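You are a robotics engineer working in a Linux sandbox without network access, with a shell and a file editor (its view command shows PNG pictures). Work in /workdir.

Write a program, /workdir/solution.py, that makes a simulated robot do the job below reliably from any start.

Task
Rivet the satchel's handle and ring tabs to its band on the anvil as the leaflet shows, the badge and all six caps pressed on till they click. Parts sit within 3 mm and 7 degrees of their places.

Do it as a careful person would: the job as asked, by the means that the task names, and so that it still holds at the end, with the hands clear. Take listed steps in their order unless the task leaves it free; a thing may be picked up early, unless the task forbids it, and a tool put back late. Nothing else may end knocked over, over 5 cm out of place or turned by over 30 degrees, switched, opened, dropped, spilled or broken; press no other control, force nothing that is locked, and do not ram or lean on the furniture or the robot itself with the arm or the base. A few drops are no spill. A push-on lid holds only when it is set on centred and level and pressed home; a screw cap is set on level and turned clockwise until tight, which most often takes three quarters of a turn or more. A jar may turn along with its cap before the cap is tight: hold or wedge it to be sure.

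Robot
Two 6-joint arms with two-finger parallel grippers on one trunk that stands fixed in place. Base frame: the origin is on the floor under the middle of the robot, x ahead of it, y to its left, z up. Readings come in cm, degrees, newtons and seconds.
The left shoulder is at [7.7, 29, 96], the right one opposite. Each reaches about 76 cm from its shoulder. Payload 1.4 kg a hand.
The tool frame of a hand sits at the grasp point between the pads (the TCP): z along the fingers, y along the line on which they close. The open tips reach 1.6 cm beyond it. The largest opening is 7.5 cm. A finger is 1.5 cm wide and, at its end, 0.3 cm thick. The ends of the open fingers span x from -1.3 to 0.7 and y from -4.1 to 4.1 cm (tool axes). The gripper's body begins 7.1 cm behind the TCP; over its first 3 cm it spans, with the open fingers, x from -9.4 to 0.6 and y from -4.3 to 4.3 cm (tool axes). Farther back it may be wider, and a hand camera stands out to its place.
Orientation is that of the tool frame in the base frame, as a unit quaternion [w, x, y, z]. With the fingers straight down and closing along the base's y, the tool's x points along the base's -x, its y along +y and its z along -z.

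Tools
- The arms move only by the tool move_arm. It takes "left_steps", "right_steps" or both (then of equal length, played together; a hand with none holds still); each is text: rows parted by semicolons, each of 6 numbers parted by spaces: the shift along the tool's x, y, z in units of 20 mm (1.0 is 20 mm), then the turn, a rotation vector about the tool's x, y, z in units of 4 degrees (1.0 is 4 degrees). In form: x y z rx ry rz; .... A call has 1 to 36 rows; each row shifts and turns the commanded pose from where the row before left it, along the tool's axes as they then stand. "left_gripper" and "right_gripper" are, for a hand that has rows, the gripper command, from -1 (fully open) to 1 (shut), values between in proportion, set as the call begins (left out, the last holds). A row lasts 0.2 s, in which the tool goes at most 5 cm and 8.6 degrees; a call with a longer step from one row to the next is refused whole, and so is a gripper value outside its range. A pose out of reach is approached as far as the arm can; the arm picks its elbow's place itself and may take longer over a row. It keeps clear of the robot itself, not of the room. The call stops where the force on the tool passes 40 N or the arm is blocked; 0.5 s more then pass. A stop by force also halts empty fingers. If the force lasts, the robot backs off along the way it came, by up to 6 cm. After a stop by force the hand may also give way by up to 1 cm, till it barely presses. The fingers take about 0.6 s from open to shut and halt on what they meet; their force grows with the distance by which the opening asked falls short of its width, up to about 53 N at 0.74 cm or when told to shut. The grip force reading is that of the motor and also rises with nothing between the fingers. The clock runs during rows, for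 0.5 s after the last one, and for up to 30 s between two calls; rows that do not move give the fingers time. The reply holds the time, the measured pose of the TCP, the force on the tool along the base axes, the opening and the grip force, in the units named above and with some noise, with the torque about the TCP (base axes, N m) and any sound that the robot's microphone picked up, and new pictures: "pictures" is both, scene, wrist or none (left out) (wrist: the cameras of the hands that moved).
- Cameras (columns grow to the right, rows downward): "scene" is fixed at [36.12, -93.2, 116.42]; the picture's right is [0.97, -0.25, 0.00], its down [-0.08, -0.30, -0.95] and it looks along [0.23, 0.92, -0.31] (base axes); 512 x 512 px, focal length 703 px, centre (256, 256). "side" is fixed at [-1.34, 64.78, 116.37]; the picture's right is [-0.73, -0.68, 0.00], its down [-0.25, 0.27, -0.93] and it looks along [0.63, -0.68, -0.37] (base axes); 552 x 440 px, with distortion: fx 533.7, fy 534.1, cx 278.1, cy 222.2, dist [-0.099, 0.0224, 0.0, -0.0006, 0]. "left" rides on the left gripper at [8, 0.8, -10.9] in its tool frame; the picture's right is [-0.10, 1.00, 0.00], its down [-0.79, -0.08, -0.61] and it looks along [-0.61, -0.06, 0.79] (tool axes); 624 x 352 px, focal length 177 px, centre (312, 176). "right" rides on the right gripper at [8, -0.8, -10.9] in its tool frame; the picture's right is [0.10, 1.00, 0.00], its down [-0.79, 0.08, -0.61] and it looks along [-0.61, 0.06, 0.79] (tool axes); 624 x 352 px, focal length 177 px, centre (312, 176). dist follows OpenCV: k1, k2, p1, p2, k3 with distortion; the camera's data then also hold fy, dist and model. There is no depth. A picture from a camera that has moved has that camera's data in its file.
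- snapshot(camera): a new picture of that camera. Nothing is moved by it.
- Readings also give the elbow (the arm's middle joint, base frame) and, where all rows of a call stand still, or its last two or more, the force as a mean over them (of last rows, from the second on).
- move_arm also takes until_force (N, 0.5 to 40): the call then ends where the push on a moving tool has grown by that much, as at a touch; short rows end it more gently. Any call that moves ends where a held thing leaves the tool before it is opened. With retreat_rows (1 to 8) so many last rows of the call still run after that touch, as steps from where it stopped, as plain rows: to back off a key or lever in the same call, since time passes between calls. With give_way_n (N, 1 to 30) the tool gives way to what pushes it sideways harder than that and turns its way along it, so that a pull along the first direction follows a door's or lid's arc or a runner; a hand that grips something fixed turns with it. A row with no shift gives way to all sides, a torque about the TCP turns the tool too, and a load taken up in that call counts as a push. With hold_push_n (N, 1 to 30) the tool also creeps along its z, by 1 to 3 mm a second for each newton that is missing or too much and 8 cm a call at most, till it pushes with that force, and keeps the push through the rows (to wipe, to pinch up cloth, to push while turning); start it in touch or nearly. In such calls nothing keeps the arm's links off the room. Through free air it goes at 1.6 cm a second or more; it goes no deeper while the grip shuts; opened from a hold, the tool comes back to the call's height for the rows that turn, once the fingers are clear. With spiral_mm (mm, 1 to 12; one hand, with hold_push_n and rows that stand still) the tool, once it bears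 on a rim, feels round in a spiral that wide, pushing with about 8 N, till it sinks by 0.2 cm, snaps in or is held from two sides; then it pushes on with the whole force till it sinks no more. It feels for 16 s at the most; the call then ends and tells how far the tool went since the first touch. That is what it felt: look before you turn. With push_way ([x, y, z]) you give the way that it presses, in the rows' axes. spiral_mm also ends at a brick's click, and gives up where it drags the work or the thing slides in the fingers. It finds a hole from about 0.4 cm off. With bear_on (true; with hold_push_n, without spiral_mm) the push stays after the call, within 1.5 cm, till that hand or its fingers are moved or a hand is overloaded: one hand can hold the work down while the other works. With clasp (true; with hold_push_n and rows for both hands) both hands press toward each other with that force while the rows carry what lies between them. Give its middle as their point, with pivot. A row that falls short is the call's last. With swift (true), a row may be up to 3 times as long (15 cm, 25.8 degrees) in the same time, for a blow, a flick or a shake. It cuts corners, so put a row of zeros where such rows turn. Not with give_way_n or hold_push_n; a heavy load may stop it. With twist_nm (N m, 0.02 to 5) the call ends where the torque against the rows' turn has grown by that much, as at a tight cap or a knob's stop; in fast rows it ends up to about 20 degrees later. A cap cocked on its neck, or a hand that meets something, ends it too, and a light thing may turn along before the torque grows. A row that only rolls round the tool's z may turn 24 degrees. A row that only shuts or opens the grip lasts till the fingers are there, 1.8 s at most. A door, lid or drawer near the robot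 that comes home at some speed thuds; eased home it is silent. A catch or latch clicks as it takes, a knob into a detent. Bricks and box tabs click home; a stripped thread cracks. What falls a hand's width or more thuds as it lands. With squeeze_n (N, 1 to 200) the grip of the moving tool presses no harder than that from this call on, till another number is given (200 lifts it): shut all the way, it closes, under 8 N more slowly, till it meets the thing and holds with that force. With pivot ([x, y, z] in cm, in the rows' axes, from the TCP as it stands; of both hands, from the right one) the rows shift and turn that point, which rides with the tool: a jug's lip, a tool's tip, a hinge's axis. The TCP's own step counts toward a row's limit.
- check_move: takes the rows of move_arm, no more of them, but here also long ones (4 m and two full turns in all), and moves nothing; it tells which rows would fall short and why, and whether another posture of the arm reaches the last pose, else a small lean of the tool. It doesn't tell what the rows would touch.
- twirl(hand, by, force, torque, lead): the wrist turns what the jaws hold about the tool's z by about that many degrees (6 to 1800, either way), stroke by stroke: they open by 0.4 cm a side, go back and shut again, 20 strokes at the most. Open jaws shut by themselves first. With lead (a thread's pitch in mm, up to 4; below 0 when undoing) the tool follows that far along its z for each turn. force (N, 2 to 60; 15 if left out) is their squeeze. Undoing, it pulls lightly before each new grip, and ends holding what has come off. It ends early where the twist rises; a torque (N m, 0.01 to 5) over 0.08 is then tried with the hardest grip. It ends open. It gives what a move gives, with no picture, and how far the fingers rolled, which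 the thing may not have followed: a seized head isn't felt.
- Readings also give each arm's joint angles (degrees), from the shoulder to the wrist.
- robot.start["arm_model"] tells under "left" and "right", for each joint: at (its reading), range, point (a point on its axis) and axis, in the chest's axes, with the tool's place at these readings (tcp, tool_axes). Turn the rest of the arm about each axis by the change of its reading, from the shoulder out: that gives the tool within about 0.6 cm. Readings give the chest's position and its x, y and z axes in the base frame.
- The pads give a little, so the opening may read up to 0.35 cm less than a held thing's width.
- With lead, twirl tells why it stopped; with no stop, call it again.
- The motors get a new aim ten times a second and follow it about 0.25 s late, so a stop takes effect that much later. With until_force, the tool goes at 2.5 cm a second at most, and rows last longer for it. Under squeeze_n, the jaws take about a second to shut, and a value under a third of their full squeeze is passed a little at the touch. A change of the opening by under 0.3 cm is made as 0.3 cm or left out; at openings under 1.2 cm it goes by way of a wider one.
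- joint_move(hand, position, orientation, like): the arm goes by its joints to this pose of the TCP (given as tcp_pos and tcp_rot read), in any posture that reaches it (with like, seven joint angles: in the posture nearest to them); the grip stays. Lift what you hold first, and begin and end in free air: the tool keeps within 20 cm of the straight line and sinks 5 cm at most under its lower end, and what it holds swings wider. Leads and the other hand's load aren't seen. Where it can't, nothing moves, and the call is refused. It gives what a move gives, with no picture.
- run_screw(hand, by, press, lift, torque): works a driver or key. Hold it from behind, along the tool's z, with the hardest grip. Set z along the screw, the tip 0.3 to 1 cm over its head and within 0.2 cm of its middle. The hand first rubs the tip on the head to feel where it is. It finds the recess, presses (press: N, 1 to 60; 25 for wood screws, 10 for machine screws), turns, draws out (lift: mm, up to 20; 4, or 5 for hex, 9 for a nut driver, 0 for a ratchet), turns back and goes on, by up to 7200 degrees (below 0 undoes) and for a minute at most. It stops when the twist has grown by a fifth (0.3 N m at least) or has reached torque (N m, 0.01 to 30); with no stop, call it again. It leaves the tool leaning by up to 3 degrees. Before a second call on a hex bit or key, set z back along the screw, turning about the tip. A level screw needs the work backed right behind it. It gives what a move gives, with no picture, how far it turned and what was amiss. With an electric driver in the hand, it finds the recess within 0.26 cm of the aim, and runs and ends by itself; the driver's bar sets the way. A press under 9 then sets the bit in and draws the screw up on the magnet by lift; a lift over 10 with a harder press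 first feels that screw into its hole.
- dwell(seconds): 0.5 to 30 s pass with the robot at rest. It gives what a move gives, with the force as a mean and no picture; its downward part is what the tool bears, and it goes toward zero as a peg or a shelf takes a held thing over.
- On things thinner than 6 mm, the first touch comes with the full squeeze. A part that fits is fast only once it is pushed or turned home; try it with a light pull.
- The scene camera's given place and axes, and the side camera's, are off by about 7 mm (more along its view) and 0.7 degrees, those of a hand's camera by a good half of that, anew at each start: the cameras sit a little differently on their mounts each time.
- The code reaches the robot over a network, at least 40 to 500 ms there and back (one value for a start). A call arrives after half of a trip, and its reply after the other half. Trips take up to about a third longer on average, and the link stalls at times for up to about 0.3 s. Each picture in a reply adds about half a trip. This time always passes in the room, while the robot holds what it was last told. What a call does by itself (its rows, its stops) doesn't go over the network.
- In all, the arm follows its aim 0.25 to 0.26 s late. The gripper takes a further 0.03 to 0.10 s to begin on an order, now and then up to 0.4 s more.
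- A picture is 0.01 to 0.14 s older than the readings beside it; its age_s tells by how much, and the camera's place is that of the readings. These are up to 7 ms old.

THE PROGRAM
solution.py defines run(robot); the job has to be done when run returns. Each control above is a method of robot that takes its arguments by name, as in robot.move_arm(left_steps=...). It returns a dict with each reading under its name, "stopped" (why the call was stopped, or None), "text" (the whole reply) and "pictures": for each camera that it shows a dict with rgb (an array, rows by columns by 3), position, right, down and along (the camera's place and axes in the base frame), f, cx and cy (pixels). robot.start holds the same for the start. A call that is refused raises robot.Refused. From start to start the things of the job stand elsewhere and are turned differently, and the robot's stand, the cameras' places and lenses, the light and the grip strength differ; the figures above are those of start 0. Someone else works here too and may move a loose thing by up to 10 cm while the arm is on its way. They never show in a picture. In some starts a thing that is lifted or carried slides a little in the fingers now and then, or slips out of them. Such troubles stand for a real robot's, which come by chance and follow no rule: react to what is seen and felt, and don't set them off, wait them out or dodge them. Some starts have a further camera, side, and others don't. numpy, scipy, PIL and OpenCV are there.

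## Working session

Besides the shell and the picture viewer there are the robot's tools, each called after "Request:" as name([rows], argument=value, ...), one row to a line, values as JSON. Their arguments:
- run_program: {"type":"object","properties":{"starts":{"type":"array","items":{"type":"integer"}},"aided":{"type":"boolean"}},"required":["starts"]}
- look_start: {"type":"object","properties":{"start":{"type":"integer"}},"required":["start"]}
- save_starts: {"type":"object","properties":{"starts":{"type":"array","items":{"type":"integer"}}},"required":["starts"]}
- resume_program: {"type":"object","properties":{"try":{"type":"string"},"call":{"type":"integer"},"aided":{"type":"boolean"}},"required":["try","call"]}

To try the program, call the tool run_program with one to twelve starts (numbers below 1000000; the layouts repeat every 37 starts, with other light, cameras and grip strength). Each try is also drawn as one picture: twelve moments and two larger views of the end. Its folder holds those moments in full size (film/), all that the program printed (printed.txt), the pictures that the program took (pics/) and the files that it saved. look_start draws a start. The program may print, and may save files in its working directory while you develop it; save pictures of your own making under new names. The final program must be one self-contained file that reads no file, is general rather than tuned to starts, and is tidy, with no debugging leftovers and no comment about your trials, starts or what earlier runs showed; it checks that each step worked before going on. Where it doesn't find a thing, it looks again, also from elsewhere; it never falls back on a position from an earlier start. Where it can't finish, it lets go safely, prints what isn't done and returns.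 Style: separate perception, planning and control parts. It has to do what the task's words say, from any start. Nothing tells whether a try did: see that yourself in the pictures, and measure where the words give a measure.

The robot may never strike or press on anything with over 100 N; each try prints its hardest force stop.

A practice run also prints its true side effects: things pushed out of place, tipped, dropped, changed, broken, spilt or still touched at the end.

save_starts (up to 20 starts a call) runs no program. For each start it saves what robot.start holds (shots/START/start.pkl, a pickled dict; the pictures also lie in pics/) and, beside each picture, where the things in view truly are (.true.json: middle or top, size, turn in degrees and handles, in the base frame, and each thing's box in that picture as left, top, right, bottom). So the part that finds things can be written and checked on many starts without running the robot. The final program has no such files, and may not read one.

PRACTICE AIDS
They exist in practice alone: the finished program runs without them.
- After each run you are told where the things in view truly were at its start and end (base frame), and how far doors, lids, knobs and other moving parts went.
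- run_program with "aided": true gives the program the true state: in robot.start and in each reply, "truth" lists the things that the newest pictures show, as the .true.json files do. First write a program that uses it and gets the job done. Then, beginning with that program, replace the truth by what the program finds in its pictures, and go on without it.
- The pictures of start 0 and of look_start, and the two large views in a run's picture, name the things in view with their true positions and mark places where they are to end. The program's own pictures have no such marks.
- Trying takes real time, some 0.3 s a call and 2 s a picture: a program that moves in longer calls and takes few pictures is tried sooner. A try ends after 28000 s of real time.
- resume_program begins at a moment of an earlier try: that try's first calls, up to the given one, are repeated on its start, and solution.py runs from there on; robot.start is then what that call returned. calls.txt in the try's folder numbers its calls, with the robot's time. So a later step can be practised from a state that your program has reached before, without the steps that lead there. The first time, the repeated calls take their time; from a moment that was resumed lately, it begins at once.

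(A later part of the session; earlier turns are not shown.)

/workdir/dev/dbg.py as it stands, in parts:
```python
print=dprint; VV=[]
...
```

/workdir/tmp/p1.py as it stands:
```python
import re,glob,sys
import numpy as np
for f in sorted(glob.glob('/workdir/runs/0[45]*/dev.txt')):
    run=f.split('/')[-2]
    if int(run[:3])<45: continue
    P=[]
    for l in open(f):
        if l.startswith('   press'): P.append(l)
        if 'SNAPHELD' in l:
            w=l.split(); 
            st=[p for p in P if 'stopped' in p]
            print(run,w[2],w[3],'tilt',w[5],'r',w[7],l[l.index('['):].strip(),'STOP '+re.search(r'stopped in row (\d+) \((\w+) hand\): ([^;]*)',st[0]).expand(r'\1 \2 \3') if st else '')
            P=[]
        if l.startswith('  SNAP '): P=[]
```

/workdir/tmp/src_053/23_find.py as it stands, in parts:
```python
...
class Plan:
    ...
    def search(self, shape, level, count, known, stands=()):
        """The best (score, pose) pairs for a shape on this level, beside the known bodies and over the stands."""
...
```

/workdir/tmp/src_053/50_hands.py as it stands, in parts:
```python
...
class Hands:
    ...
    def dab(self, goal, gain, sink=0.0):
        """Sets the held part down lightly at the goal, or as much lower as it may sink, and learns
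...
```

```bash
cd /workdir; python3 tmp/p1.py | awk '{print $1,$2,$3,$5,$7}' | awk '{a[$1]=a[$1]" "$2":"$3"@"$5} END{for(k in a) print k,a[k]}' | sort; grep -h "SNAPHELD" runs/05*/dev.txt | head -3; grep -c . runs/05*/dev.txt; grep -l "Not done" runs/04[5-9]*/dev.txt runs/05*/dev.txt
```

```text
045_start13  False:39@39 True:20@40 True:29@55 False:39@45 True:20@45 True:20@44 True:25@43
045_start6  True:33@37 True:33@37 True:20@37 True:20@51 True:25@44
045_start9  True:25@42 True:20@42 True:20@43 True:25@51 True:36@50 True:20@49
046_start37  True:25@61 True:25@51 True:25@51 True:33@50 True:25@49 True:29@49
046_start45  True:25@36 True:20@36 True:20@36 True:20@51
047_start81  True:33@47 True:20@47 True:25@48 True:29@55 True:25@54 True:20@53
048_start51  True:20@47 True:20@47 True:33@48 True:29@55 True:25@54
048_start54  True:25@42 True:20@43 True:20@44 True:33@50 True:20@51 True:20@53
048_start55  True:20@39 True:20@40 True:29@41 True:29@44 True:25@51 True:29@42
048_start56  True:29@41 True:29@53 True:20@51 True:20@42 True:29@54 True:29@56
048_start57  True:20@41 True:20@42 True:20@42 True:29@47 True:29@48 True:20@49
048_start59  True:20@45 False:33@46 True:20@46 True:33@47 True:20@46 False:39@44
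049_start119  True:20@36 True:20@36 True:33@36 True:29@51 True:29@44 True:20@45
049_start123  True:25@42 True:20@42 True:20@43 True:25@50 True:33@50 True:20@49
049_start136  True:20@65
049_start76  True:33@42 True:20@42 True:20@43 True:20@49 True:20@49 True:33@48
049_start85  True:33@43 True:20@44 True:20@44 True:25@49 True:20@48 True:20@55
050_start61  False:39@33 True:25@33 True:20@41 True:20@44 True:25@43 False:39@35 True:20@56 False:36@34 True:25@34
050_start63  True:33@42 True:25@49 True:20@51 True:25@50 True:20@43 True:20@63
050_start64  True:20@62 True:33@52 True:29@52 True:29@53 True:20@59 True:20@60
052_start72  True:20@47 True:29@42 True:36@43 True:20@44 True:20@49 True:20@52
052_start73  True:20@37 True:20@45 True:20@47 True:20@45 True:33@38 False:33@60 False:29@60 False:39@37 False:39@37 False:39@37 False:39@37
052_start74  True:36@50 True:20@48 True:20@49 True:25@50 True:25@51 True:20@59
053_start106  True:20@47 True:20@56 True:20@55 False:36@53 True:33@55 True:20@47 False:29@66 False:29@66 False:29@66 False:29@66 False:29@66 False:29@66 False:29@66
053_start110  True:20@37 True:25@48 True:20@47 True:33@47 True:33@38 True:33@60
  SNAPHELD cap False 39 tilt 10 r 33 w 1.1 [-0.33  0.15 -0.39  0.15  0.62 -0.23]
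  SNAPHELD cap True 25 tilt 5 r 33 w 1.1 [ 0.03 -0.03 -0.14  0.02 -0.16 -0.11]
  SNAPHELD cap True 20 tilt 10 r 41 w 1.1 [-0.04 -0.07 -0.08  0.06  0.09 -0.08]
runs/050_start60/dev.txt:516
runs/050_start61/dev.txt:501
runs/050_start63/dev.txt:397
runs/050_start64/dev.txt:505
runs/051_start66/dev.txt:1169
runs/051_start67/dev.txt:1349
runs/052_start69/dev.txt:550
runs/052_start70/dev.txt:387
runs/052_start71/dev.txt:319
runs/052_start72/dev.txt:484
runs/052_start73/dev.txt:650
runs/052_start74/dev.txt:499
runs/053_start106/dev.txt:703
runs/053_start107/dev.txt:404
runs/053_start108/dev.txt:203
runs/053_start110/dev.txt:418
runs/045_start10/dev.txt
runs/045_start15/dev.txt
runs/045_start3/dev.txt
runs/045_start6/dev.txt
runs/046_start39/dev.txt
runs/046_start42/dev.txt
runs/046_start45/dev.txt
runs/046_start48/dev.txt
runs/046_start62/dev.txt
runs/046_start65/dev.txt
runs/046_start68/dev.txt
runs/047_start82/dev.txt
runs/047_start86/dev.txt
runs/047_start99/dev.txt
runs/048_start51/dev.txt
runs/048_start59/dev.txt
runs/049_start136/dev.txt
runs/050_start60/dev.txt
runs/051_start66/dev.txt
runs/051_start67/dev.txt
runs/052_start69/dev.txt
runs/052_start70/dev.txt
runs/052_start71/dev.txt
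runs/052_start73/dev.txt
runs/053_start106/dev.txt
runs/053_start107/dev.txt
runs/053_start108/dev.txt
```

```bash
cd /workdir; cat > tmp/p3.py <<'EOF'
import re,glob,sys
import numpy as np
R=[]
for f in sorted(glob.glob('/workdir/runs/0[45]*/dev.txt')):
    run=f.split('/')[-2]
    if int(run[:3])<45: continue
    plan=dab=None; hand=None
    for l in open(f):
        if l.startswith('PLAN') and 'cap' in l: plan=l
        if 'DABS cap' in l: dab=l
        if '  in hand' in l: hand=l
        if 'SNAPHELD' in l and plan and dab:
            w=l.split()
            m=re.search(r'cap at (-?[\d.]+)',plan); az=re.search(r'az (-?\d+)->(-?\d+)',plan); at=plan[plan.rindex('['):].strip()
            R.append((w[2]=='False',float(w[3]),run[4:],m and m[1],dab.split()[2],'tilt',w[5],'r',w[7],'az',az[2],at,'dab',dab[dab.index('['):].strip(),'mv',l[l.index('['):].strip()))
R.sort(key=lambda r:r[:2])
for r in R: print(*r[:])
EOF
python3 tmp/p3.py | cut -c1-190
```

```text
Traceback (most recent call last):
  File "/workdir/tmp/p3.py", line 15, in <module>
    R.append((w[2]=='False',float(w[3]),run[4:],m and m[1],dab.split()[2],'tilt',w[5],'r',w[7],'az',az[2],at,'dab',dab[dab.index('['):].strip(),'mv',l[l.index('['):].strip()))
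                                                                                                                       ~~~~~~~~~^^^^^
ValueError: substring not found
```

```bash
cd /workdir; sed -i "s/'mv',l\[l.index('\['):\].strip()/'mv',l[l.find('['):].strip()/; s/dab\[dab.index('\['):\]/dab[dab.find('['):]/" tmp/p3.py; python3 tmp/p3.py | cut -c1-190
```

```text
False 20.0 start13 9.6 left tilt 5 r 40 az 60 [ 0.2 -0.3  0.2] dab  mv [-0.05 -0.08 -0.12 -0.32  0.06  0.1 ]
False 20.0 start13 -7.5 right tilt 10 r 45 az -60 [0.  0.3 0.3] dab  mv [-0.02  0.04 -0.14  0.03  0.24 -0.23]
False 20.0 start13 -9.6 right tilt 5 r 44 az -30 [ 0.3 -0.2  0.2] dab  mv [-0.05  0.01 -0.13  0.04  0.11 -0.21]
False 20.0 start6 7.5 left tilt 36 r 37 az -75 [ 0.1 -0.2  0.5] dab  mv [-0.02 -0.07 -0.08 -0.21 -0.21 -0.36]
False 20.0 start6 -7.5 right tilt 32 r 51 az 60 [0.3 0.  0.5] dab  mv [-0.01  0.01 -0.12  0.22 -0.16 -0.01]
False 20.0 start9 9.6 left tilt 5 r 42 az 45 [ 0.3 -0.2  0.2] dab  mv [-0.01 -0.03 -0.1  -0.11 -0.05  0.11]
False 20.0 start9 7.5 left tilt 35 r 43 az -90 [ 0.2 -0.2  0.5] dab  mv [-0.03  0.07 -0.12 -0.25  0.16  0.2 ]
False 20.0 start9 -12.1 right tilt 15 r 49 az 90 [0.3 0.2 0.3] dab  mv [-0.14 -0.09 -0.04  0.   -0.02  0.13]
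False 20.0 start45 9.6 left tilt 0 r 36 az 30 [ 0.1 -0.2  0.1] dab  mv [ 0.05 -0.   -0.12 -0.27  0.18 -0.  ]
False 20.0 start45 7.5 left tilt 0 r 36 az 90 [0.2 0.1 0.1] dab  mv [ 0.03 -0.05 -0.12 -0.01 -0.32  0.01]
False 20.0 start45 -7.5 right tilt 26 r 51 az 90 [0.3 0.1 0.4] dab  mv [-0.05  0.08 -0.04  0.08  0.01  0.33]
False 20.0 start81 9.6 left tilt 5 r 47 az 90 [0.3 0.2 0.2] dab  mv [-0.04 -0.02 -0.13 -0.08  0.08  0.09]
False 20.0 start81 -12.1 right tilt 25 r 53 az -0 [ 0.2 -0.2  0.4] dab  mv [-0.02 -0.05 -0.12 -0.42  0.14 -0.2 ]
False 20.0 start51 12.1 left tilt 10 r 47 az -75 [-0.2 -0.2  0.3] dab  mv [ 0.02  0.   -0.13  0.12  0.37  0.26]
False 20.0 start51 9.6 left tilt 30 r 47 az 45 [ 0.2 -0.2  0.5] dab  mv [ 0.03  0.04 -0.08  0.17 -0.2   0.15]
False 20.0 start54 9.6 left tilt 16 r 43 az -90 [-0.  -0.3  0.3] dab  mv [ 0.04  0.02 -0.14 -0.24  0.08 -0.15]
False 20.0 start54 7.5 left tilt 22 r 44 az -105 [ 0.3 -0.1  0.4] dab  mv [ 0.01  0.04 -0.11  0.18  0.13 -0.09]
False 20.0 start54 -9.6 right tilt 31 r 51 az 45 [ 0.3 -0.2  0.5] dab  mv [-0.01  0.02 -0.1  -0.07  0.09  0.26]
False 20.0 start54 -12.1 left tilt 37 r 53 az -90 [0.1 0.2 0.5] dab  mv [-0.11 -0.01 -0.1  -0.42 -0.2  -0.01]
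False 20.0 start55 12.1 left tilt 10 r 39 az -91 [0.  0.1 0.2] dab  mv [-0.02  0.02 -0.12  0.08 -0.08  0.06]
False 20.0 start55 9.6 left tilt 15 r 40 az -76 [-0.2 -0.3  0.3] dab  mv [ 0.03  0.01 -0.09  0.24  0.11  0.16]
False 20.0 start56 7.5 right tilt 25 r 51 az 45 [ 0.3 -0.1  0.4] dab  mv [-0.11  0.04 -0.11  0.06  0.42  0.01]
False 20.0 start56 -7.5 right tilt 15 r 42 az -45 [ 0.1 -0.3  0.3] dab  mv [ 0.01  0.03 -0.12  0.12 -0.05 -0.03]
False 20.0 start57 12.1 left tilt 10 r 41 az -90 [-0.2 -0.3  0.3] dab  mv [-0.01  0.01 -0.1  -0.   -0.16  0.04]
False 20.0 start57 9.6 left tilt 20 r 42 az -105 [-0.3 -0.2  0.4] dab  mv [ 0.01  0.   -0.11  0.04  0.19  0.19]
False 20.0 start57 7.5 left tilt 15 r 42 az -105 [-0.3 -0.2  0.3] dab  mv [ 0.07  0.02 -0.19  0.31 -0.02  0.17]
False 20.0 start57 -12.1 left tilt 36 r 49 az -90 [0.3 0.  0.5] dab  mv [-0.06 -0.04 -0.12 -0.25 -0.    0.08]
False 20.0 start59 12.1 left tilt 15 r 45 az -90 [-0.2 -0.3  0.3] dab  mv [ 0.05 -0.03 -0.11 -0.19 -0.36 -0.26]
False 20.0 start59 9.6 left tilt 28 r 46 az -75 [-0.  -0.3  0.4] dab  mv [-0.02 -0.04 -0.11 -0.08  0.21 -0.17]
False 20.0 start59 -7.5 right tilt 10 r 46 az -75 [0.1 0.  0.2] dab  mv [-0.06  0.04 -0.13  0.23  0.1   0.01]
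False 20.0 start119 12.1 left tilt 10 r 36 az -75 [-0.2 -0.2  0.3] dab  mv [-0.   -0.01 -0.14 -0.06 -0.26  0.11]
False 20.0 start119 9.6 left tilt 10 r 36 az 0 [ 0.1 -0.3  0.3] dab  mv [ 0.02 -0.05 -0.11 -0.2  -0.1  -0.34]
False 20.0 start119 -12.1 left tilt 10 r 45 az 75 [ 0.1 -0.   0.2] dab  mv [ 0.    0.04 -0.11 -0.66 -0.05 -0.11]
False 20.0 start123 9.6 left tilt 15 r 42 az -75 [-0.2 -0.3  0.3] dab  mv [ 0.02  0.02 -0.14 -0.1   0.08  0.02]
False 20.0 start123 7.5 left tilt 20 r 43 az 75 [-0.3 -0.2  0.4] dab  mv [ 0.03  0.01 -0.13  0.08  0.04  0.28]
False 20.0 start123 -12.1 right tilt 16 r 49 az 75 [-0.  -0.3  0.3] dab  mv [-0.03  0.02 -0.18  0.1   0.06  0.08]
False 20.0 start136 12.1 left tilt 47 r 65 az -30 [ 0.2 -0.3  0.6] dab  mv [ 0.05 -0.07 -0.15 -0.39 -0.41 -0.26]
False 20.0 start76 9.6 left tilt 10 r 42 az 45 [ 0.3 -0.2  0.3] dab  mv [ 0.02 -0.03 -0.11 -0.11 -0.06 -0.  ]
False 20.0 start76 7.5 left tilt 15 r 43 az -75 [ 0.1 -0.3  0.3] dab  mv [-0.03 -0.02 -0.12 -0.11  0.07 -0.04]
False 20.0 start76 -7.5 left tilt 30 r 49 az -60 [-0.1 -0.3  0.5] dab  mv [-0.01 -0.05 -0.11 -0.63 -0.23 -0.33]
False 20.0 start76 -9.6 right tilt 36 r 49 az 45 [0.3 0.1 0.5] dab  mv [-0.05 -0.02 -0.11  0.14 -0.06 -0.07]
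False 20.0 start85 9.6 left tilt 10 r 44 az -60 [-0.2 -0.2  0.3] dab  mv [ 0.02 -0.01 -0.12 -0.01  0.01  0.1 ]
False 20.0 start85 7.5 left tilt 15 r 44 az 75 [ 0.2 -0.3  0.3] dab  mv [ 0.   -0.02 -0.11 -0.12  0.32  0.11]
False 20.0 start85 -9.6 right tilt 5 r 48 az -75 [0.2 0.  0.2] dab  mv [ 0.05 -0.02 -0.15  0.51 -0.09  0.  ]
False 20.0 start85 -12.1 left tilt 46 r 55 az -75 [ 0.2 -0.3  0.6] dab  mv [-0.05 -0.01 -0.12 -0.53 -0.38  0.11]
False 20.0 start61 -12.1 right tilt 10 r 41 az 105 [0.3 0.2 0.3] dab [-0.04  0.   -0.39] 2 mv [-0.04 -0.07 -0.08  0.06  0.09 -0.08]
False 20.0 start61 -9.6 left tilt 15 r 44 az -135 [-0.2 -0.3  0.3] dab [ 0.06  0.06 -0.38] 1 mv [ 0.01 -0.02 -0.12  0.38  0.06  0.22]
False 20.0 start61 7.5 right tilt 41 r 56 az 75 [0.3 0.  0.6] dab [ 0.02  0.07 -0.45] 1 mv [-0.12  0.02 -0.14 -0.1   0.51  0.15]
False 20.0 start63 -9.6 left tilt 25 r 51 az -60 [-0.  -0.3  0.4] dab [ 0.04  0.01 -0.45] 1 mv [-0.04  0.03 -0.13  0.06  0.15  0.17]
False 20.0 start63 7.5 left tilt 40 r 43 az -75 [ 0.3 -0.2  0.6] dab [-0.01  0.08 -0.46] 1 mv [-0.06 -0.04 -0.12 -0.2   0.49 -0.15]
False 20.0 start63 9.6 right tilt 47 r 63 az 45 [0.3 0.2 0.6] dab [ 0.16  0.08 -0.42] 1 mv [-0.1   0.05 -0.13  0.1   0.28  0.23]
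False 20.0 start64 12.1 right tilt 47 r 62 az 75 [0.1 0.4 0.6] dab [ 0.09 -0.01 -0.4 ] 1 mv [-0.08 -0.04 -0.11 -0.06  0.14 -0.12]
False 20.0 start64 7.5 right tilt 37 r 59 az 60 [0.3 0.  0.5] dab [ 0.1  -0.02 -0.53] 1 mv [-0.05  0.09 -0.15  0.15  0.34  0.24]
False 20.0 start64 9.6 right tilt 48 r 60 az 0 [0.2 0.3 0.6] dab [ 0.11  0.02 -0.41] 1 mv [-0.04 -0.02 -0.05  0.42 -0.57 -0.51]
False 20.0 start72 12.1 left tilt 20 r 47 az -90 [-0.2 -0.3  0.4] dab [ 0.04 -0.04 -0.48] 1 mv [-0.05 -0.06 -0.14 -0.24  0.09 -0.06]
False 20.0 start72 -7.5 right tilt 31 r 44 az 105 [0.2 0.2 0.5] dab [ 0.   -0.07 -0.49] 1 mv [-0.02  0.06 -0.1   0.27 -0.06  0.08]
False 20.0 start72 7.5 left tilt 36 r 49 az -45 [-0.1 -0.3  0.5] dab [ 0.04 -0.01 -0.48] 1 mv [-0.03 -0.04 -0.11 -0.53 -0.13  0.19]
False 20.0 start72 9.6 right tilt 47 r 52 az 90 [0.2 0.3 0.6] dab [ 0.06  0.04 -0.42] 1 mv [-0.08 -0.02 -0.11 -0.    0.15  0.08]
False 20.0 start73 12.1 left tilt 10 r 37 az -75 [-0.2 -0.2  0.3] dab [-0.    0.05 -0.61] 1 mv [ 0.   -0.06 -0.14 -0.23 -0.09  0.13]
False 20.0 start73 -12.1 right tilt 16 r 45 az 90 [0.3 0.2 0.3] dab [ 0.04  0.08 -0.47] 1 mv [-0.   -0.01 -0.12 -0.09  0.07  0.06]
False 20.0 start73 -9.6 left tilt 21 r 47 az -105 [-0.  -0.3  0.4] dab [-0.    0.02 -0.36] 8 mv [-0.02  0.08 -0.1  -0.05 -0.37 -0.14]
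False 20.0 start73 -7.5 left tilt 25 r 45 az -105 [ 0.3 -0.1  0.4] dab [-0.08  0.18 -0.43] 11 mv [ 0.    0.02 -0.09  0.11  0.05 -0.03]
False 20.0 start74 -12.1 right tilt 10 r 48 az 105 [0.3 0.2 0.3] dab [-0.02 -0.   -0.44] 7 mv [-0.04  0.07 -0.11  0.35 -0.12  0.21]
False 20.0 start74 -9.6 right tilt 25 r 49 az -45 [0.3 0.1 0.4] dab [-0.01 -0.06 -0.42] 7 mv [-0.   -0.06 -0.14 -0.13 -0.09 -0.15]
False 20.0 start74 9.6 right tilt 35 r 59 az 45 [0.3 0.1 0.5] dab [ 0.   -0.03 -0.49] 1 mv [ 0.01  0.01 -0.15  0.04 -0.1  -0.04]
False 20.0 start106 12.1 left tilt 5 r 47 az -60 [-0.2 -0.2  0.2] dab [ 0.   -0.06 -0.46] 1 mv [ 0.02  0.01 -0.14  0.06  0.1   0.  ]
False 20.0 start106 -12.1 left tilt 31 r 56 az -75 [0.  0.1 0.4] dab [-0.04  0.13 -0.46] 4 mv [-0.15 -0.09 -0.11 -0.52  0.05 -0.31]
False 20.0 start106 -9.6 left tilt 31 r 55 az -60 [-0.1 -0.3  0.5] dab [ 0.08 -0.05 -0.44] 1 mv [-0.07 -0.01 -0.15 -0.11  0.03 -0.24]
False 20.0 start106 7.5 left tilt 21 r 47 az -60 [-0.2 -0.3  0.4] dab [-0.03 -0.01 -0.51] 1 mv [-0.03  0.06 -0.14 -0.66  0.   -0.05]
False 20.0 start110 12.1 left tilt 0 r 37 az -90 [-0.2 -0.2  0.1] dab [-0.03 -0.   -0.62] 1 mv [ 0.03  0.04 -0.09 -0.25 -0.07 -0.16]
False 20.0 start110 -9.6 left tilt 25 r 47 az -105 [0.3 0.  0.4] dab [-0.04 -0.01 -0.45] 1 mv [-0.03  0.03 -0.09 -0.14 -0.27 -0.26]
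False 25.0 start13 -12.1 right tilt 5 r 43 az 75 [0.3 0.  0.2] dab  mv [ 0.02 -0.02 -0.12 -0.09 -0.06 -0.2 ]
False 25.0 start6 -9.6 left tilt 5 r 44 az -120 [0.2 0.  0.2] dab  mv [ 0.02  0.08 -0.11  0.44 -0.27 -0.09]
False 25.0 start9 12.1 left tilt 0 r 42 az -90 [-0.1 -0.2  0.1] dab  mv [-0.03  0.1  -0.09 -0.16  0.17  0.11]
False 25.0 start9 -7.5 right tilt 36 r 51 az 60 [0.3 0.1 0.5] dab  mv [-0.06 -0.04 -0.14  0.07  0.3   0.03]
False 25.0 start37 12.1 right tilt 45 r 61 az 60 [ 0.2 -0.1  0.6] dab  mv [-0.13 -0.08 -0.14  0.59 -0.26  0.3 ]
False 25.0 start37 9.6 left tilt 32 r 51 az -15 [ 0.2 -0.3  0.5] dab  mv [-0.03  0.02 -0.12 -0.21 -0.45  0.01]
False 25.0 start37 7.5 left tilt 41 r 51 az -60 [ 0.1 -0.3  0.6] dab  mv [ 0.03 -0.09 -0.14 -0.05  0.28 -0.25]
False 25.0 start37 -9.6 right tilt 45 r 49 az 90 [0.2 0.  0.6] dab  mv [-0.06  0.1  -0.1   0.47 -0.05 -0.1 ]
False 25.0 start45 12.1 left tilt 0 r 36 az -105 [-0.2 -0.2  0.1] dab  mv [ 0.    0.01 -0.14  0.44  0.17  0.01]
False 25.0 start81 7.5 left tilt 0 r 48 az 90 [-0.1 -0.2  0.1] dab  mv [ 0.04 -0.03 -0.17 -0.32  0.02  0.08]
False 25.0 start81 -9.6 right tilt 48 r 54 az 90 [0.2 0.1 0.6] dab  mv [-0.13  0.1  -0.14  0.62 -0.18  0.27]
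False 25.0 start51 -9.6 right tilt 42 r 54 az 45 [0.3 0.1 0.6] dab  mv [-0.09  0.   -0.13 -0.07 -0.43 -0.13]
False 25.0 start54 12.1 left tilt 10 r 42 az -75 [-0.1 -0.3  0.3] dab  mv [ 0.05  0.03 -0.14  0.1  -0.08 -0.21]
False 25.0 start55 -9.6 left tilt 21 r 51 az -16 [ 0.2 -0.2  0.4] dab  mv [-0.05 -0.06 -0.14 -0.16 -0.09  0.13]
False 25.0 start123 12.1 left tilt 10 r 42 az -75 [-0.2 -0.2  0.3] dab  mv [-0.03  0.02 -0.15  0.09 -0.07  0.13]
False 25.0 start123 -7.5 left tilt 20 r 50 az -60 [-0.2 -0.3  0.4] dab  mv [-0.04 -0.04 -0.11  0.1  -0.04  0.15]
False 25.0 start85 -7.5 right tilt 15 r 49 az 120 [0.2 0.2 0.3] dab  mv [-0.02 -0.   -0.11 -0.06 -0.1  -0.01]
False 25.0 start61 12.1 left tilt 5 r 33 az -75 [0.1 0.1 0.2] dab [ 0.   -0.03 -0.59] 3 mv [ 0.03 -0.03 -0.14  0.02 -0.16 -0.11]
False 25.0 start61 -7.5 left tilt 5 r 43 az -120 [ 0.2 -0.3  0.2] dab [-0.01  0.01 -0.41] 7 mv [ 0.02  0.09 -0.13  0.05 -0.11 -0.05]
False 25.0 start61 9.6 left tilt 10 r 34 az -90 [0.1 0.  0.2] dab [ 0.06 -0.02 -0.58] 1 mv [ 0.03  0.   -0.15  0.01  0.   -0.15]
False 25.0 start63 -12.1 right tilt 20 r 49 az 90 [0.3 0.2 0.4] dab [ 0.04  0.05 -0.49] 1 mv [-0.06  0.01 -0.08  0.41  0.1  -0.1 ]
False 25.0 start63 -7.5 left tilt 30 r 50 az -60 [ 0.1 -0.3  0.5] dab [ 0.03  0.05 -0.52] 1 mv [-0.08 -0.12 -0.17 -0.47  0.12 -0.1 ]
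False 25.0 start74 -7.5 right tilt 30 r 50 az 90 [0.3 0.1 0.5] dab [ 0.03 -0.01 -0.4 ] 1 mv [-0.    0.09 -0.15  0.74 -0.09 -0.11]
False 25.0 start74 7.5 left tilt 41 r 51 az -15 [ 0.1 -0.3  0.6] dab [-0.01 -0.14 -0.48] 1 mv [ 0.04 -0.   -0.14  0.18 -0.02 -0.19]
False 25.0 start110 -12.1 left tilt 30 r 48 az -90 [-0.  -0.3  0.5] dab [-0.01  0.05 -0.41] 1 mv [ 0.02  0.03 -0.09  0.1   0.1   0.06]
False 29.0 start13 7.5 right tilt 31 r 55 az 60 [0.3 0.  0.5] dab  mv [-0.09 -0.05 -0.15  0.9   0.09  0.09]
False 29.0 start37 -12.1 right tilt 15 r 49 az 90 [0.2 0.2 0.3] dab  mv [ 0.02 -0.02 -0.15 -0.33  0.18 -0.05]
False 29.0 start81 -7.5 right tilt 30 r 55 az 60 [ 0.3 -0.1  0.5] dab  mv [-0.07 -0.03 -0.17  0.41 -0.06  0.09]
False 29.0 start51 -7.5 right tilt 31 r 55 az 15 [0.3 0.  0.5] dab  mv [-0.03 -0.03 -0.17  0.48 -0.64 -0.1 ]
False 29.0 start55 7.5 left tilt 20 r 41 az 59 [ 0.3 -0.1  0.4] dab  mv [-0.08  0.01 -0.14 -0.21 -0.12  0.06]
False 29.0 start55 -7.5 right tilt 15 r 44 az 104 [0.3 0.2 0.3] dab  mv [-0.09  0.11 -0.12  0.04  0.28 -0.03]
False 29.0 start55 -12.1 right tilt 6 r 42 az 104 [ 0.2 -0.1  0.2] dab  mv [ 0.02 -0.01 -0.11 -0.17  0.15  0.11]
False 29.0 start56 12.1 left tilt 10 r 41 az -90 [0.3 0.  0.3] dab  mv [ 0.   -0.04 -0.11 -0.33  0.15 -0.1 ]
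False 29.0 start56 9.6 right tilt 25 r 53 az 45 [ 0.3 -0.2  0.4] dab  mv [-0.06 -0.04 -0.14  0.59  0.38  0.05]
False 29.0 start56 -9.6 left tilt 30 r 54 az -45 [-0.2 -0.2  0.5] dab  mv [-0.03  0.   -0.14 -0.53 -0.45 -0.05]
False 29.0 start56 -12.1 left tilt 35 r 56 az -90 [ 0.2 -0.2  0.5] dab  mv [-0.1   0.18 -0.27  0.07  0.28  0.08]
False 29.0 start57 -7.5 left tilt 20 r 47 az -60 [-0.  -0.3  0.4] dab  mv [ 0.05 -0.04 -0.16 -0.13 -0.18  0.06]
False 29.0 start57 -9.6 left tilt 31 r 48 az -75 [ 0.3 -0.1  0.5] dab  mv [-0.07  0.   -0.17 -0.14 -0.01  0.11]
False 29.0 start119 -7.5 right tilt 26 r 51 az 90 [0.3 0.2 0.4] dab  mv [-0.08  0.08 -0.16 -0.26 -0.04 -0.25]
False 29.0 start119 -9.6 left tilt 21 r 44 az -105 [-0.1 -0.3  0.4] dab  mv [-0.02 -0.02 -0.08 -0.15  0.03 -0.12]
False 29.0 start64 -9.6 right tilt 26 r 52 az 30 [ 0.1 -0.3  0.4] dab [-0.12 -0.01 -0.49] 2 mv [-0.04  0.02 -0.12  0.05 -0.1   0.01]
False 29.0 start64 -7.5 right tilt 30 r 53 az 60 [0.1 0.3 0.5] dab [ 0.   -0.08 -0.56] 1 mv [-0.02  0.05 -0.13  0.47  0.14  0.  ]
False 29.0 start72 -12.1 right tilt 10 r 42 az 90 [0.3 0.1 0.3] dab [-0.04  0.06 -0.53] 1 mv [-0.02  0.06 -0.17 -0.16 -0.33  0.08]
False 33.0 start6 12.1 left tilt 0 r 37 az -75 [ 0.1 -0.2  0.1] dab  mv [ 0.01  0.06 -0.16  0.12 -0.23  0.19]
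False 33.0 start6 9.6 left tilt 10 r 37 az -120 [ 0.1 -0.1  0.2] dab  mv [ 0.07  0.   -0.14  0.06 -0.1  -0.08]
False 33.0 start37 -7.5 right tilt 36 r 50 az 15 [0.3 0.1 0.5] dab  mv [-0.13  0.14 -0.13  0.06 -0.72  0.31]
False 33.0 start81 12.1 left tilt 0 r 47 az -105 [-0.  -0.3  0.1] dab  mv [ 0.04  0.12 -0.16  0.29 -0.21 -0.24]
False 33.0 start51 7.5 left tilt 46 r 48 az -90 [ 0.1 -0.2  0.6] dab  mv [-0.13 -0.17 -0.17 -1.16 -0.16  0.02]
False 33.0 start54 -7.5 left tilt 25 r 50 az -75 [ 0.3 -0.1  0.4] dab  mv [-0.02  0.03 -0.12  0.15  0.05  0.13]
False 33.0 start59 7.5 left tilt 32 r 47 az -75 [-0.1 -0.3  0.5] dab  mv [-0.02 -0.06 -0.16 -0.43 -0.02  0.01]
False 33.0 start119 7.5 left tilt 20 r 36 az 60 [ 0.3 -0.2  0.4] dab  mv [ 0.01 -0.   -0.12  0.03  0.14  0.07]
False 33.0 start123 -9.6 right tilt 26 r 50 az 90 [0.3 0.1 0.4] dab  mv [-0.07 -0.26  0.03 -0.39  0.54  0.21]
False 33.0 start76 12.1 left tilt 10 r 42 az -90 [-0.2 -0.2  0.3] dab  mv [-0.23  0.07 -0.45 -0.25  0.22 -0.03]
False 33.0 start76 -12.1 right tilt 15 r 48 az 90 [ 0.3 -0.2  0.3] dab  mv [ 0.01  0.04 -0.16 -0.15 -0.33  0.04]
False 33.0 start85 12.1 left tilt 5 r 43 az -105 [-0.2 -0.2  0.2] dab  mv [-0.02  0.07 -0.12  0.11  0.24  0.39]
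False 33.0 start63 12.1 left tilt 4 r 42 az -105 [ 0.  -0.2  0.2] dab [-0.15 -0.21 -0.59] 9 mv [ 0.05  0.04 -0.18  0.28  0.21 -0.22]
False 33.0 start64 -12.1 right tilt 6 r 52 az 120 [-0.1  0.1  0.2] dab [-0.   -0.06 -0.32] 6 mv [-0.16  0.09 -0.1  -0.11  0.06  0.1 ]
False 33.0 start73 7.5 left tilt 20 r 38 az 90 [0.  0.  0.3] dab [-0.1   0.1  -0.55] 1 mv [-0.02 -0.07 -0.14 -0.5   0.03 -0.01]
False 33.0 start106 -7.5 right tilt 31 r 55 az 60 [0.3 0.  0.5] dab [ 0.04  0.09 -0.52] 2 mv [ 0.07  0.27 -0.15  1.69 -0.45  0.31]
False 33.0 start110 -7.5 right tilt 35 r 47 az 60 [0.  0.3 0.5] dab [ 0.01  0.11 -0.42] 1 mv [-0.04  0.18 -0.14  0.54 -0.24  0.16]
False 33.0 start110 7.5 left tilt 20 r 38 az 60 [0.  0.  0.3] dab [ 0.1   0.14 -0.49] 1 mv [-0.05 -0.05 -0.1  -0.21  0.14 -0.01]
False 33.0 start110 9.6 right tilt 42 r 60 az 45 [0.3 0.  0.6] dab [ 0.13 -0.01 -0.11] 1 mv [-0.1   0.02 -0.18  1.15 -0.77  0.18]
False 36.0 start9 -9.6 right tilt 48 r 50 az 45 [0.2 0.2 0.6] dab  mv [-0.11 -0.1  -0.15  0.41 -0.15  0.07]
False 36.0 start72 -9.6 right tilt 31 r 43 az -45 [ 0.3 -0.1  0.5] dab [ 0.04  0.03 -0.39] 1 mv [ 0.   -0.02 -0.13 -0.49 -0.04  0.02]
False 36.0 start74 12.1 left tilt 20 r 50 az -90 [-0.2 -0.2  0.4] dab [ 0.02  0.07 -0.54] 3 mv [-0.06  0.   -0.11 -0.06  0.26  0.01]
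True 29.0 start73 9.6 right tilt 45 r 60 az 15 [ 0.4 -0.1  0.6] dab [ 0.06  0.1  -0.6 ] 1 mv [ 0.35  0.05 -0.09  0.78 -1.53 -0.33]
True 29.0 start106 9.6 right tilt 51 r 66 az 45 [ 0.3 -0.3  0.7] dab [ 0.2  -0.06 -0.16] 4 mv [ 0.27  0.64  0.28  2.83 -1.74  0.43]
True 29.0 start106 9.6 right tilt 56 r 66 az 15 [0.2 0.3 0.7] dab [ 0.09 -0.15 -0.1 ] 8 mv [ 0.34  0.84  1.06  3.3  -2.31 -0.57]
True 29.0 start106 9.6 right tilt 51 r 66 az 45 [0.1 0.4 0.7] dab [ 0.23  0.14 -0.06] 5 mv [ 0.16  0.54  0.17  2.86 -1.39  0.15]
True 29.0 start106 9.6 right tilt 53 r 66 az 15 [0.1 0.3 0.7] dab [-0.06 -0.08 -0.53] 10 mv [ 0.63  0.78  1.14  3.78 -2.02 -0.43]
True 29.0 start106 9.6 right tilt 49 r 66 az 45 [0.1 0.4 0.7] dab [-0.17 -0.1  -1.04] 2 mv [ 0.4   0.64  0.02  2.15 -1.61  0.57]
True 29.0 start106 9.6 right tilt 52 r 66 az 15 [0.1 0.3 0.7] dab [ 0.03 -0.07 -1.06] 2 mv [ 0.73  0.89  0.68  3.17 -2.32 -0.93]
True 29.0 start106 9.6 right tilt 49 r 66 az 45 [0.1 0.4 0.7] dab [-0.06 -0.14 -0.96] 2 mv [ 0.54  0.7   0.08  2.63 -1.97  0.53]
True 33.0 start59 9.6 left tilt 21 r 46 az -60 [-0.2 -0.2  0.4] dab  mv [-0.21  0.12 -0.45  0.08  0.65  0.29]
True 33.0 start73 9.6 right tilt 44 r 60 az 75 [0.4 0.  0.6] dab [-0.05 -0.1  -0.59] 18 mv [ 0.26  0.48  0.57  1.95 -1.03  0.45]
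True 36.0 start61 9.6 left tilt 20 r 34 az -0 [0.  0.  0.3] dab [-0.01 -0.01 -0.28] 1 mv [-0.33 -0.05 -0.39  0.02  0.69  0.04]
True 36.0 start106 -7.5 left tilt 31 r 53 az -60 [-0.1 -0.3  0.5] dab [-0.08  0.   -0.36] 6 mv [-0.   -0.14 -0.11 -1.4  -1.16 -0.48]
True 39.0 start13 12.1 left tilt 0 r 39 az -120 [-0.1 -0.2  0.1] dab  mv [-0.17  0.03 -0.45 -0.28  0.23 -0.03]
True 39.0 start13 -7.5 right tilt 36 r 45 az 60 [0.2 0.2 0.5] dab  mv [-0.03  0.08 -0.06  0.27  0.03 -0.04]
True 39.0 start59 -9.6 right tilt 41 r 44 az 45 [0.3 0.  0.6] dab  mv [-0.34 -0.12 -0.22 -0.3   0.66  0.16]
True 39.0 start61 12.1 left tilt 10 r 33 az -90 [-0.2 -0.3  0.3] dab [ 0.13  0.1  -0.26] 1 mv [-0.33  0.15 -0.39  0.15  0.62 -0.23]
True 39.0 start61 7.5 left tilt 20 r 35 az 75 [0.  0.  0.3] dab [ 0.1   0.04 -0.28] 1 mv [-0.3   0.04 -0.43  0.05  0.42 -0.41]
True 39.0 start73 9.6 left tilt 10 r 37 az -90 [ 0.2 -0.3  0.3] dab [-0.16  0.09 -0.64] 1 mv [ 0.01 -0.07 -0.03 -0.17  0.18 -0.11]
True 39.0 start73 9.6 left tilt 5 r 37 az 90 [ 0.2 -0.3  0.2] dab [-0.17  0.17 -0.64] 1 mv [ 0.   -0.04 -0.07  0.09  0.23  0.13]
True 39.0 start73 9.6 left tilt 5 r 37 az -120 [ 0.2 -0.3  0.2] dab [-0.18  0.1  -0.69] 1 mv [ 0.07  0.01 -0.03 -0.1  -0.05 -0.1 ]
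True 39.0 start73 9.6 left tilt 5 r 37 az 30 [ 0.2 -0.3  0.2] dab [-0.14  0.08 -0.66] 1 mv [-0.01 -0.03 -0.07 -0.06  0.22 -0.01]
```

```bash
cd /workdir; grep -n "^CAP\|^POST\|^FOOT\|^DIMPLE" -A3 src/22_parts.py | head -40; cat > tmp/p4.py <<'EOF'
import re,glob,sys
import numpy as np
for f in sorted(glob.glob('/workdir/runs/0[45]*/dev.txt')):
    run=f.split('/')[-2]
    if int(run[:3])<45: continue
    P=[]
    for l in open(f):
        if l.startswith('   press'):
            m=re.search(r'press (\d+) \[(.*?)\]',l); P.append('%s:%.2f'%(m[1],float(m[2].split()[2])))
        if 'SNAPHELD' in l or l.startswith('  SNAP '):
            w=l.split()
            if len(P)>1 or w[0]=='SNAP': print(run[4:],*w[:3],*w[4:8],'|',*P)
            P=[]
EOF
python3 tmp/p4.py
```

```text
4:POST_PLACES = np.array([-12.1, -9.6, -7.5, 7.5, 9.6, 12.1])  # along the anvil
5-ANVIL_PLATE, ANVIL_TOP, BLOCK_TOP, RACK_TOP, STAND_TOP = 0.8, 2.6, 1.2, 2.0, 1.4
6:DIMPLE_DEPTH, POST_HEAD, POST_LENGTH, PIN_LENGTH = 0.2, 0.15, 1.55, 0.3
7-STRIP_THICKNESS, BAND_THICKNESS, FOOT_THICKNESS = 0.15, 0.3, 0.35
8-RING = 1.58  # from a tab's hole, which is its origin, to its ring
9-
--
33:POST = Shape("post", [
34-    Piece(turned((0.53, 0), (0.53, POST_HEAD)), GOLD),
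35-    Piece(turned((0.18, 0.05), (0.18, 1.36), (0.11, POST_LENGTH)), GOLD)])
36:CAP = Shape("cap", [Piece(turned((0.57, 0), (0.57, 0.65), (0.48, 0.8), (0.3, 0.89), (0.05, 0.93)), GOLD)])
37-ROUND, SMALL = (POST, CAP), (POST, CAP, BADGE)
38-
39-
start13 SNAP badge True | 20:0.05 25:0.08 29:0.04 33:-0.07
start13 SNAPHELD cap False tilt 0 r 39 | 20:0.04 25:0.01 29:0.02 33:-0.18 36:-0.32 39:-0.45
start13 SNAP cap True | 20:-0.08
start13 SNAPHELD cap True tilt 31 r 55 | 20:-0.03 25:-0.07 29:-0.15
start13 SNAPHELD cap False tilt 36 r 45 | 20:-0.03 25:-0.04 29:-0.03 33:-0.06 36:-0.05 39:-0.06
start13 SNAPHELD cap True tilt 5 r 43 | 20:-0.00 25:-0.12
start6 SNAP badge True | 20:0.02 25:0.02 29:0.03 33:-0.07
start6 SNAPHELD cap True tilt 0 r 37 | 20:-0.04 25:-0.02 29:-0.03 33:-0.16
start6 SNAPHELD cap True tilt 10 r 37 | 20:-0.02 25:-0.02 29:-0.02 33:-0.14
start6 SNAPHELD cap True tilt 5 r 44 | 20:-0.00 25:-0.11
start9 SNAP badge True | 20:0.02 25:0.02 29:-0.08
start9 SNAPHELD cap True tilt 0 r 42 | 20:-0.00 25:-0.09
start9 SNAPHELD cap True tilt 36 r 51 | 20:-0.01 25:-0.14
start9 SNAPHELD cap True tilt 48 r 50 | 20:-0.02 25:-0.03 29:0.01 33:-0.02 36:-0.15
start37 SNAP badge True | 20:0.08 25:-0.01
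start37 SNAPHELD cap True tilt 45 r 61 | 20:-0.03 25:-0.14
start37 SNAPHELD cap True tilt 32 r 51 | 20:-0.03 25:-0.12
start37 SNAPHELD cap True tilt 41 r 51 | 20:-0.01 25:-0.14
start37 SNAPHELD cap True tilt 36 r 50 | 20:-0.01 25:0.02 29:-0.00 33:-0.13
start37 SNAPHELD cap True tilt 45 r 49 | 20:-0.01 25:-0.10
start37 SNAPHELD cap True tilt 15 r 49 | 20:-0.01 25:-0.02 29:-0.15
start45 SNAP badge True | 20:-0.08
start45 SNAPHELD cap True tilt 0 r 36 | 20:-0.01 25:-0.14
start65 SNAP badge True | 20:0.05 25:-0.03
start81 SNAP badge True | 20:-0.05
start81 SNAPHELD cap True tilt 0 r 47 | 20:-0.02 25:-0.02 29:-0.05 33:-0.16
start81 SNAPHELD cap True tilt 0 r 48 | 20:-0.03 25:-0.17
start81 SNAPHELD cap True tilt 30 r 55 | 20:-0.01 25:-0.06 29:-0.17
start81 SNAPHELD cap True tilt 48 r 54 | 20:-0.01 25:-0.14
start82 SNAP badge True | 20:-0.08
start51 SNAP badge True | 20:0.07 25:0.06 29:-0.02
start51 SNAPHELD cap True tilt 46 r 48 | 20:-0.05 25:0.17 29:-0.05 33:-0.17
start51 SNAPHELD cap True tilt 31 r 55 | 20:-0.03 25:-0.03 29:-0.17
start51 SNAPHELD cap True tilt 42 r 54 | 20:0.02 25:-0.13
start54 SNAP badge True | 20:-0.06
start54 SNAPHELD cap True tilt 10 r 42 | 20:-0.02 25:-0.14
start54 SNAPHELD cap True tilt 25 r 50 | 20:-0.00 25:-0.02 29:-0.03 33:-0.12
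start55 SNAP badge True | 20:0.08 25:0.05 29:0.05 33:-0.07
start55 SNAPHELD cap True tilt 20 r 41 | 20:-0.03 25:-0.02 29:-0.14
start55 SNAPHELD cap True tilt 15 r 44 | 20:-0.04 25:-0.01 29:-0.12
start55 SNAPHELD cap True tilt 21 r 51 | 20:-0.03 25:-0.14
start55 SNAPHELD cap True tilt 6 r 42 | 20:-0.01 25:-0.01 29:-0.11
start56 SNAP badge True | 20:-0.07
start56 SNAPHELD cap True tilt 10 r 41 | 20:-0.01 25:-0.01 29:-0.11
start56 SNAPHELD cap True tilt 25 r 53 | 20:-0.02 25:-0.00 29:-0.14
start56 SNAPHELD cap True tilt 30 r 54 | 20:-0.03 25:-0.01 29:-0.14
start56 SNAPHELD cap True tilt 35 r 56 | 20:-0.08 25:-0.12 29:-0.27
start57 SNAP badge True | 20:-0.10
start57 SNAPHELD cap True tilt 20 r 47 | 20:-0.02 25:-0.03 29:-0.16
start57 SNAPHELD cap True tilt 31 r 48 | 20:-0.03 25:-0.06 29:-0.17
start59 SNAP badge True | 20:0.05 25:-0.05
start59 SNAPHELD cap False tilt 21 r 46 | 20:-0.00 25:0.00 29:0.01 33:-0.45
start59 SNAP cap False | 20:0.04 25:0.01 29:0.08 33:0.03 36:0.08 39:0.04
start59 SNAP cap False | 20:0.00 25:0.01 29:-0.93
start59 SNAPHELD cap True tilt 32 r 47 | 20:-0.00 25:-0.04 29:-0.05 33:-0.16
start59 SNAPHELD cap False tilt 41 r 44 | 20:-0.26 25:-0.22 29:-0.22 33:-0.22 36:-0.22 39:-0.22
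start119 SNAP badge True | 20:-0.07
start119 SNAPHELD cap True tilt 20 r 36 | 20:-0.02 25:-0.02 29:-0.00 33:-0.12
start119 SNAPHELD cap True tilt 26 r 51 | 20:-0.03 25:-0.03 29:-0.16
start119 SNAPHELD cap True tilt 21 r 44 | 20:-0.01 25:-0.02 29:-0.08
start123 SNAP badge True | 20:0.03 25:0.02 29:-0.11
start123 SNAPHELD cap True tilt 10 r 42 | 20:-0.02 25:-0.15
start123 SNAPHELD cap True tilt 20 r 50 | 20:0.02 25:-0.11
start123 SNAPHELD cap True tilt 26 r 50 | 20:-0.01 25:0.01 29:0.01 33:0.03
start136 SNAP badge True | 20:0.05 25:0.04 29:0.03 33:-0.07
start76 SNAP badge True | 20:0.06 25:-0.05
start76 SNAPHELD cap True tilt 10 r 42 | 20:0.02 25:-0.01 29:-0.34 33:-0.45
start76 SNAPHELD cap True tilt 15 r 48 | 20:-0.02 25:-0.01 29:-0.01 33:-0.16
start85 SNAP badge True | 20:0.06 25:-0.04
start85 SNAPHELD cap True tilt 5 r 43 | 20:-0.01 25:-0.01 29:0.00 33:-0.12
start85 SNAPHELD cap True tilt 15 r 49 | 20:-0.01 25:-0.11
start61 SNAP badge True | 20:0.01 25:0.01 29:-0.10
start61 SNAPHELD cap False tilt 10 r 33 | 20:0.01 25:0.02 29:0.00 33:-0.03 36:-0.38 39:-0.39
start61 SNAPHELD cap True tilt 5 r 33 | 20:-0.03 25:-0.14
start61 SNAPHELD cap True tilt 5 r 43 | 20:0.01 25:-0.13
start61 SNAPHELD cap False tilt 20 r 35 | 20:-0.02 25:-0.03 29:-0.07 33:-0.27 36:-0.41 39:-0.43
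start61 SNAPHELD cap False tilt 20 r 34 | 20:-0.01 25:-0.00 29:-0.03 33:-0.36 36:-0.39
start61 SNAPHELD cap True tilt 10 r 34 | 20:-0.05 25:-0.15
start63 SNAP badge True | 20:0.04 25:-0.07
start63 SNAPHELD cap True tilt 4 r 42 | 20:-0.05 25:-0.03 29:-0.04 33:-0.18
start63 SNAPHELD cap True tilt 20 r 49 | 20:-0.00 25:-0.08
start63 SNAPHELD cap True tilt 30 r 50 | 20:-0.03 25:-0.17
start64 SNAP badge True | 20:0.05 25:-0.06
start64 SNAPHELD cap True tilt 6 r 52 | 20:0.01 25:-0.02 29:-0.01 33:-0.10
start64 SNAPHELD cap True tilt 26 r 52 | 20:-0.02 25:-0.01 29:-0.12
start64 SNAPHELD cap True tilt 30 r 53 | 20:0.00 25:-0.02 29:-0.13
start72 SNAP badge True | 20:0.05 25:0.04 29:0.05 33:-0.09
start72 SNAPHELD cap True tilt 10 r 42 | 20:-0.01 25:-0.03 29:-0.17
start72 SNAPHELD cap True tilt 31 r 43 | 20:-0.01 25:-0.02 29:-0.02 33:0.00 36:-0.13
start73 SNAP badge True | 20:0.02 25:0.02 29:0.02 33:-0.09
start73 SNAPHELD cap True tilt 20 r 38 | 20:-0.01 25:-0.01 29:-0.02 33:-0.14
start73 SNAPHELD cap False tilt 44 r 60 | 20:-0.05 25:-0.04 29:0.02 33:0.57
start73 SNAPHELD cap False tilt 45 r 60 | 20:-0.10 25:-0.10 29:-0.09
start73 SNAPHELD cap False tilt 10 r 37 | 20:-0.05 25:-0.03 29:-0.03 33:-0.04 36:-0.04 39:-0.03
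start73 SNAPHELD cap False tilt 5 r 37 | 20:-0.08 25:-0.07 29:-0.07 33:-0.07 36:-0.07 39:-0.07
start73 SNAPHELD cap False tilt 5 r 37 | 20:-0.02 25:-0.03 29:-0.03 33:-0.04 36:-0.05 39:-0.03
start73 SNAPHELD cap False tilt 5 r 37 | 20:-0.05 25:-0.07 29:-0.07 33:-0.08 36:-0.08 39:-0.07
start74 SNAP badge True | 20:-0.06
start74 SNAPHELD cap True tilt 20 r 50 | 20:-0.03 25:-0.03 29:-0.04 33:-0.01 36:-0.11
start74 SNAPHELD cap True tilt 30 r 50 | 20:-0.02 25:-0.15
start74 SNAPHELD cap True tilt 41 r 51 | 20:-0.02 25:-0.14
start106 SNAP badge True | 20:-0.06
start106 SNAPHELD cap False tilt 31 r 53 | 20:-0.03 25:-0.06 29:-0.04 33:-0.08 36:-0.11
start106 SNAPHELD cap True tilt 31 r 55 | 20:-0.02 25:-0.02 29:-0.02 33:-0.15
start106 SNAPHELD cap False tilt 51 r 66 | 20:0.07 25:0.04 29:0.28
start106 SNAPHELD cap False tilt 56 r 66 | 20:-0.05 25:0.01 29:1.06
start106 SNAPHELD cap False tilt 51 r 66 | 20:-0.08 25:-0.01 29:0.17
start106 SNAPHELD cap False tilt 53 r 66 | 20:-0.24 25:-0.29 29:1.14
start106 SNAPHELD cap False tilt 49 r 66 | 20:-0.07 25:0.02 29:0.02
start106 SNAPHELD cap False tilt 52 r 66 | 20:-0.07 25:-0.13 29:0.68
start106 SNAPHELD cap False tilt 49 r 66 | 20:-0.05 25:-0.04 29:0.08
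start110 SNAP badge True | 20:-0.08
start110 SNAPHELD cap True tilt 30 r 48 | 20:-0.03 25:-0.09
start110 SNAPHELD cap True tilt 35 r 47 | 20:-0.02 25:0.03 29:-0.02 33:-0.14
start110 SNAPHELD cap True tilt 20 r 38 | 20:-0.00 25:-0.03 29:-0.02 33:-0.10
start110 SNAPHELD cap True tilt 42 r 60 | 20:0.03 25:-0.01 29:0.02 33:-0.18
```

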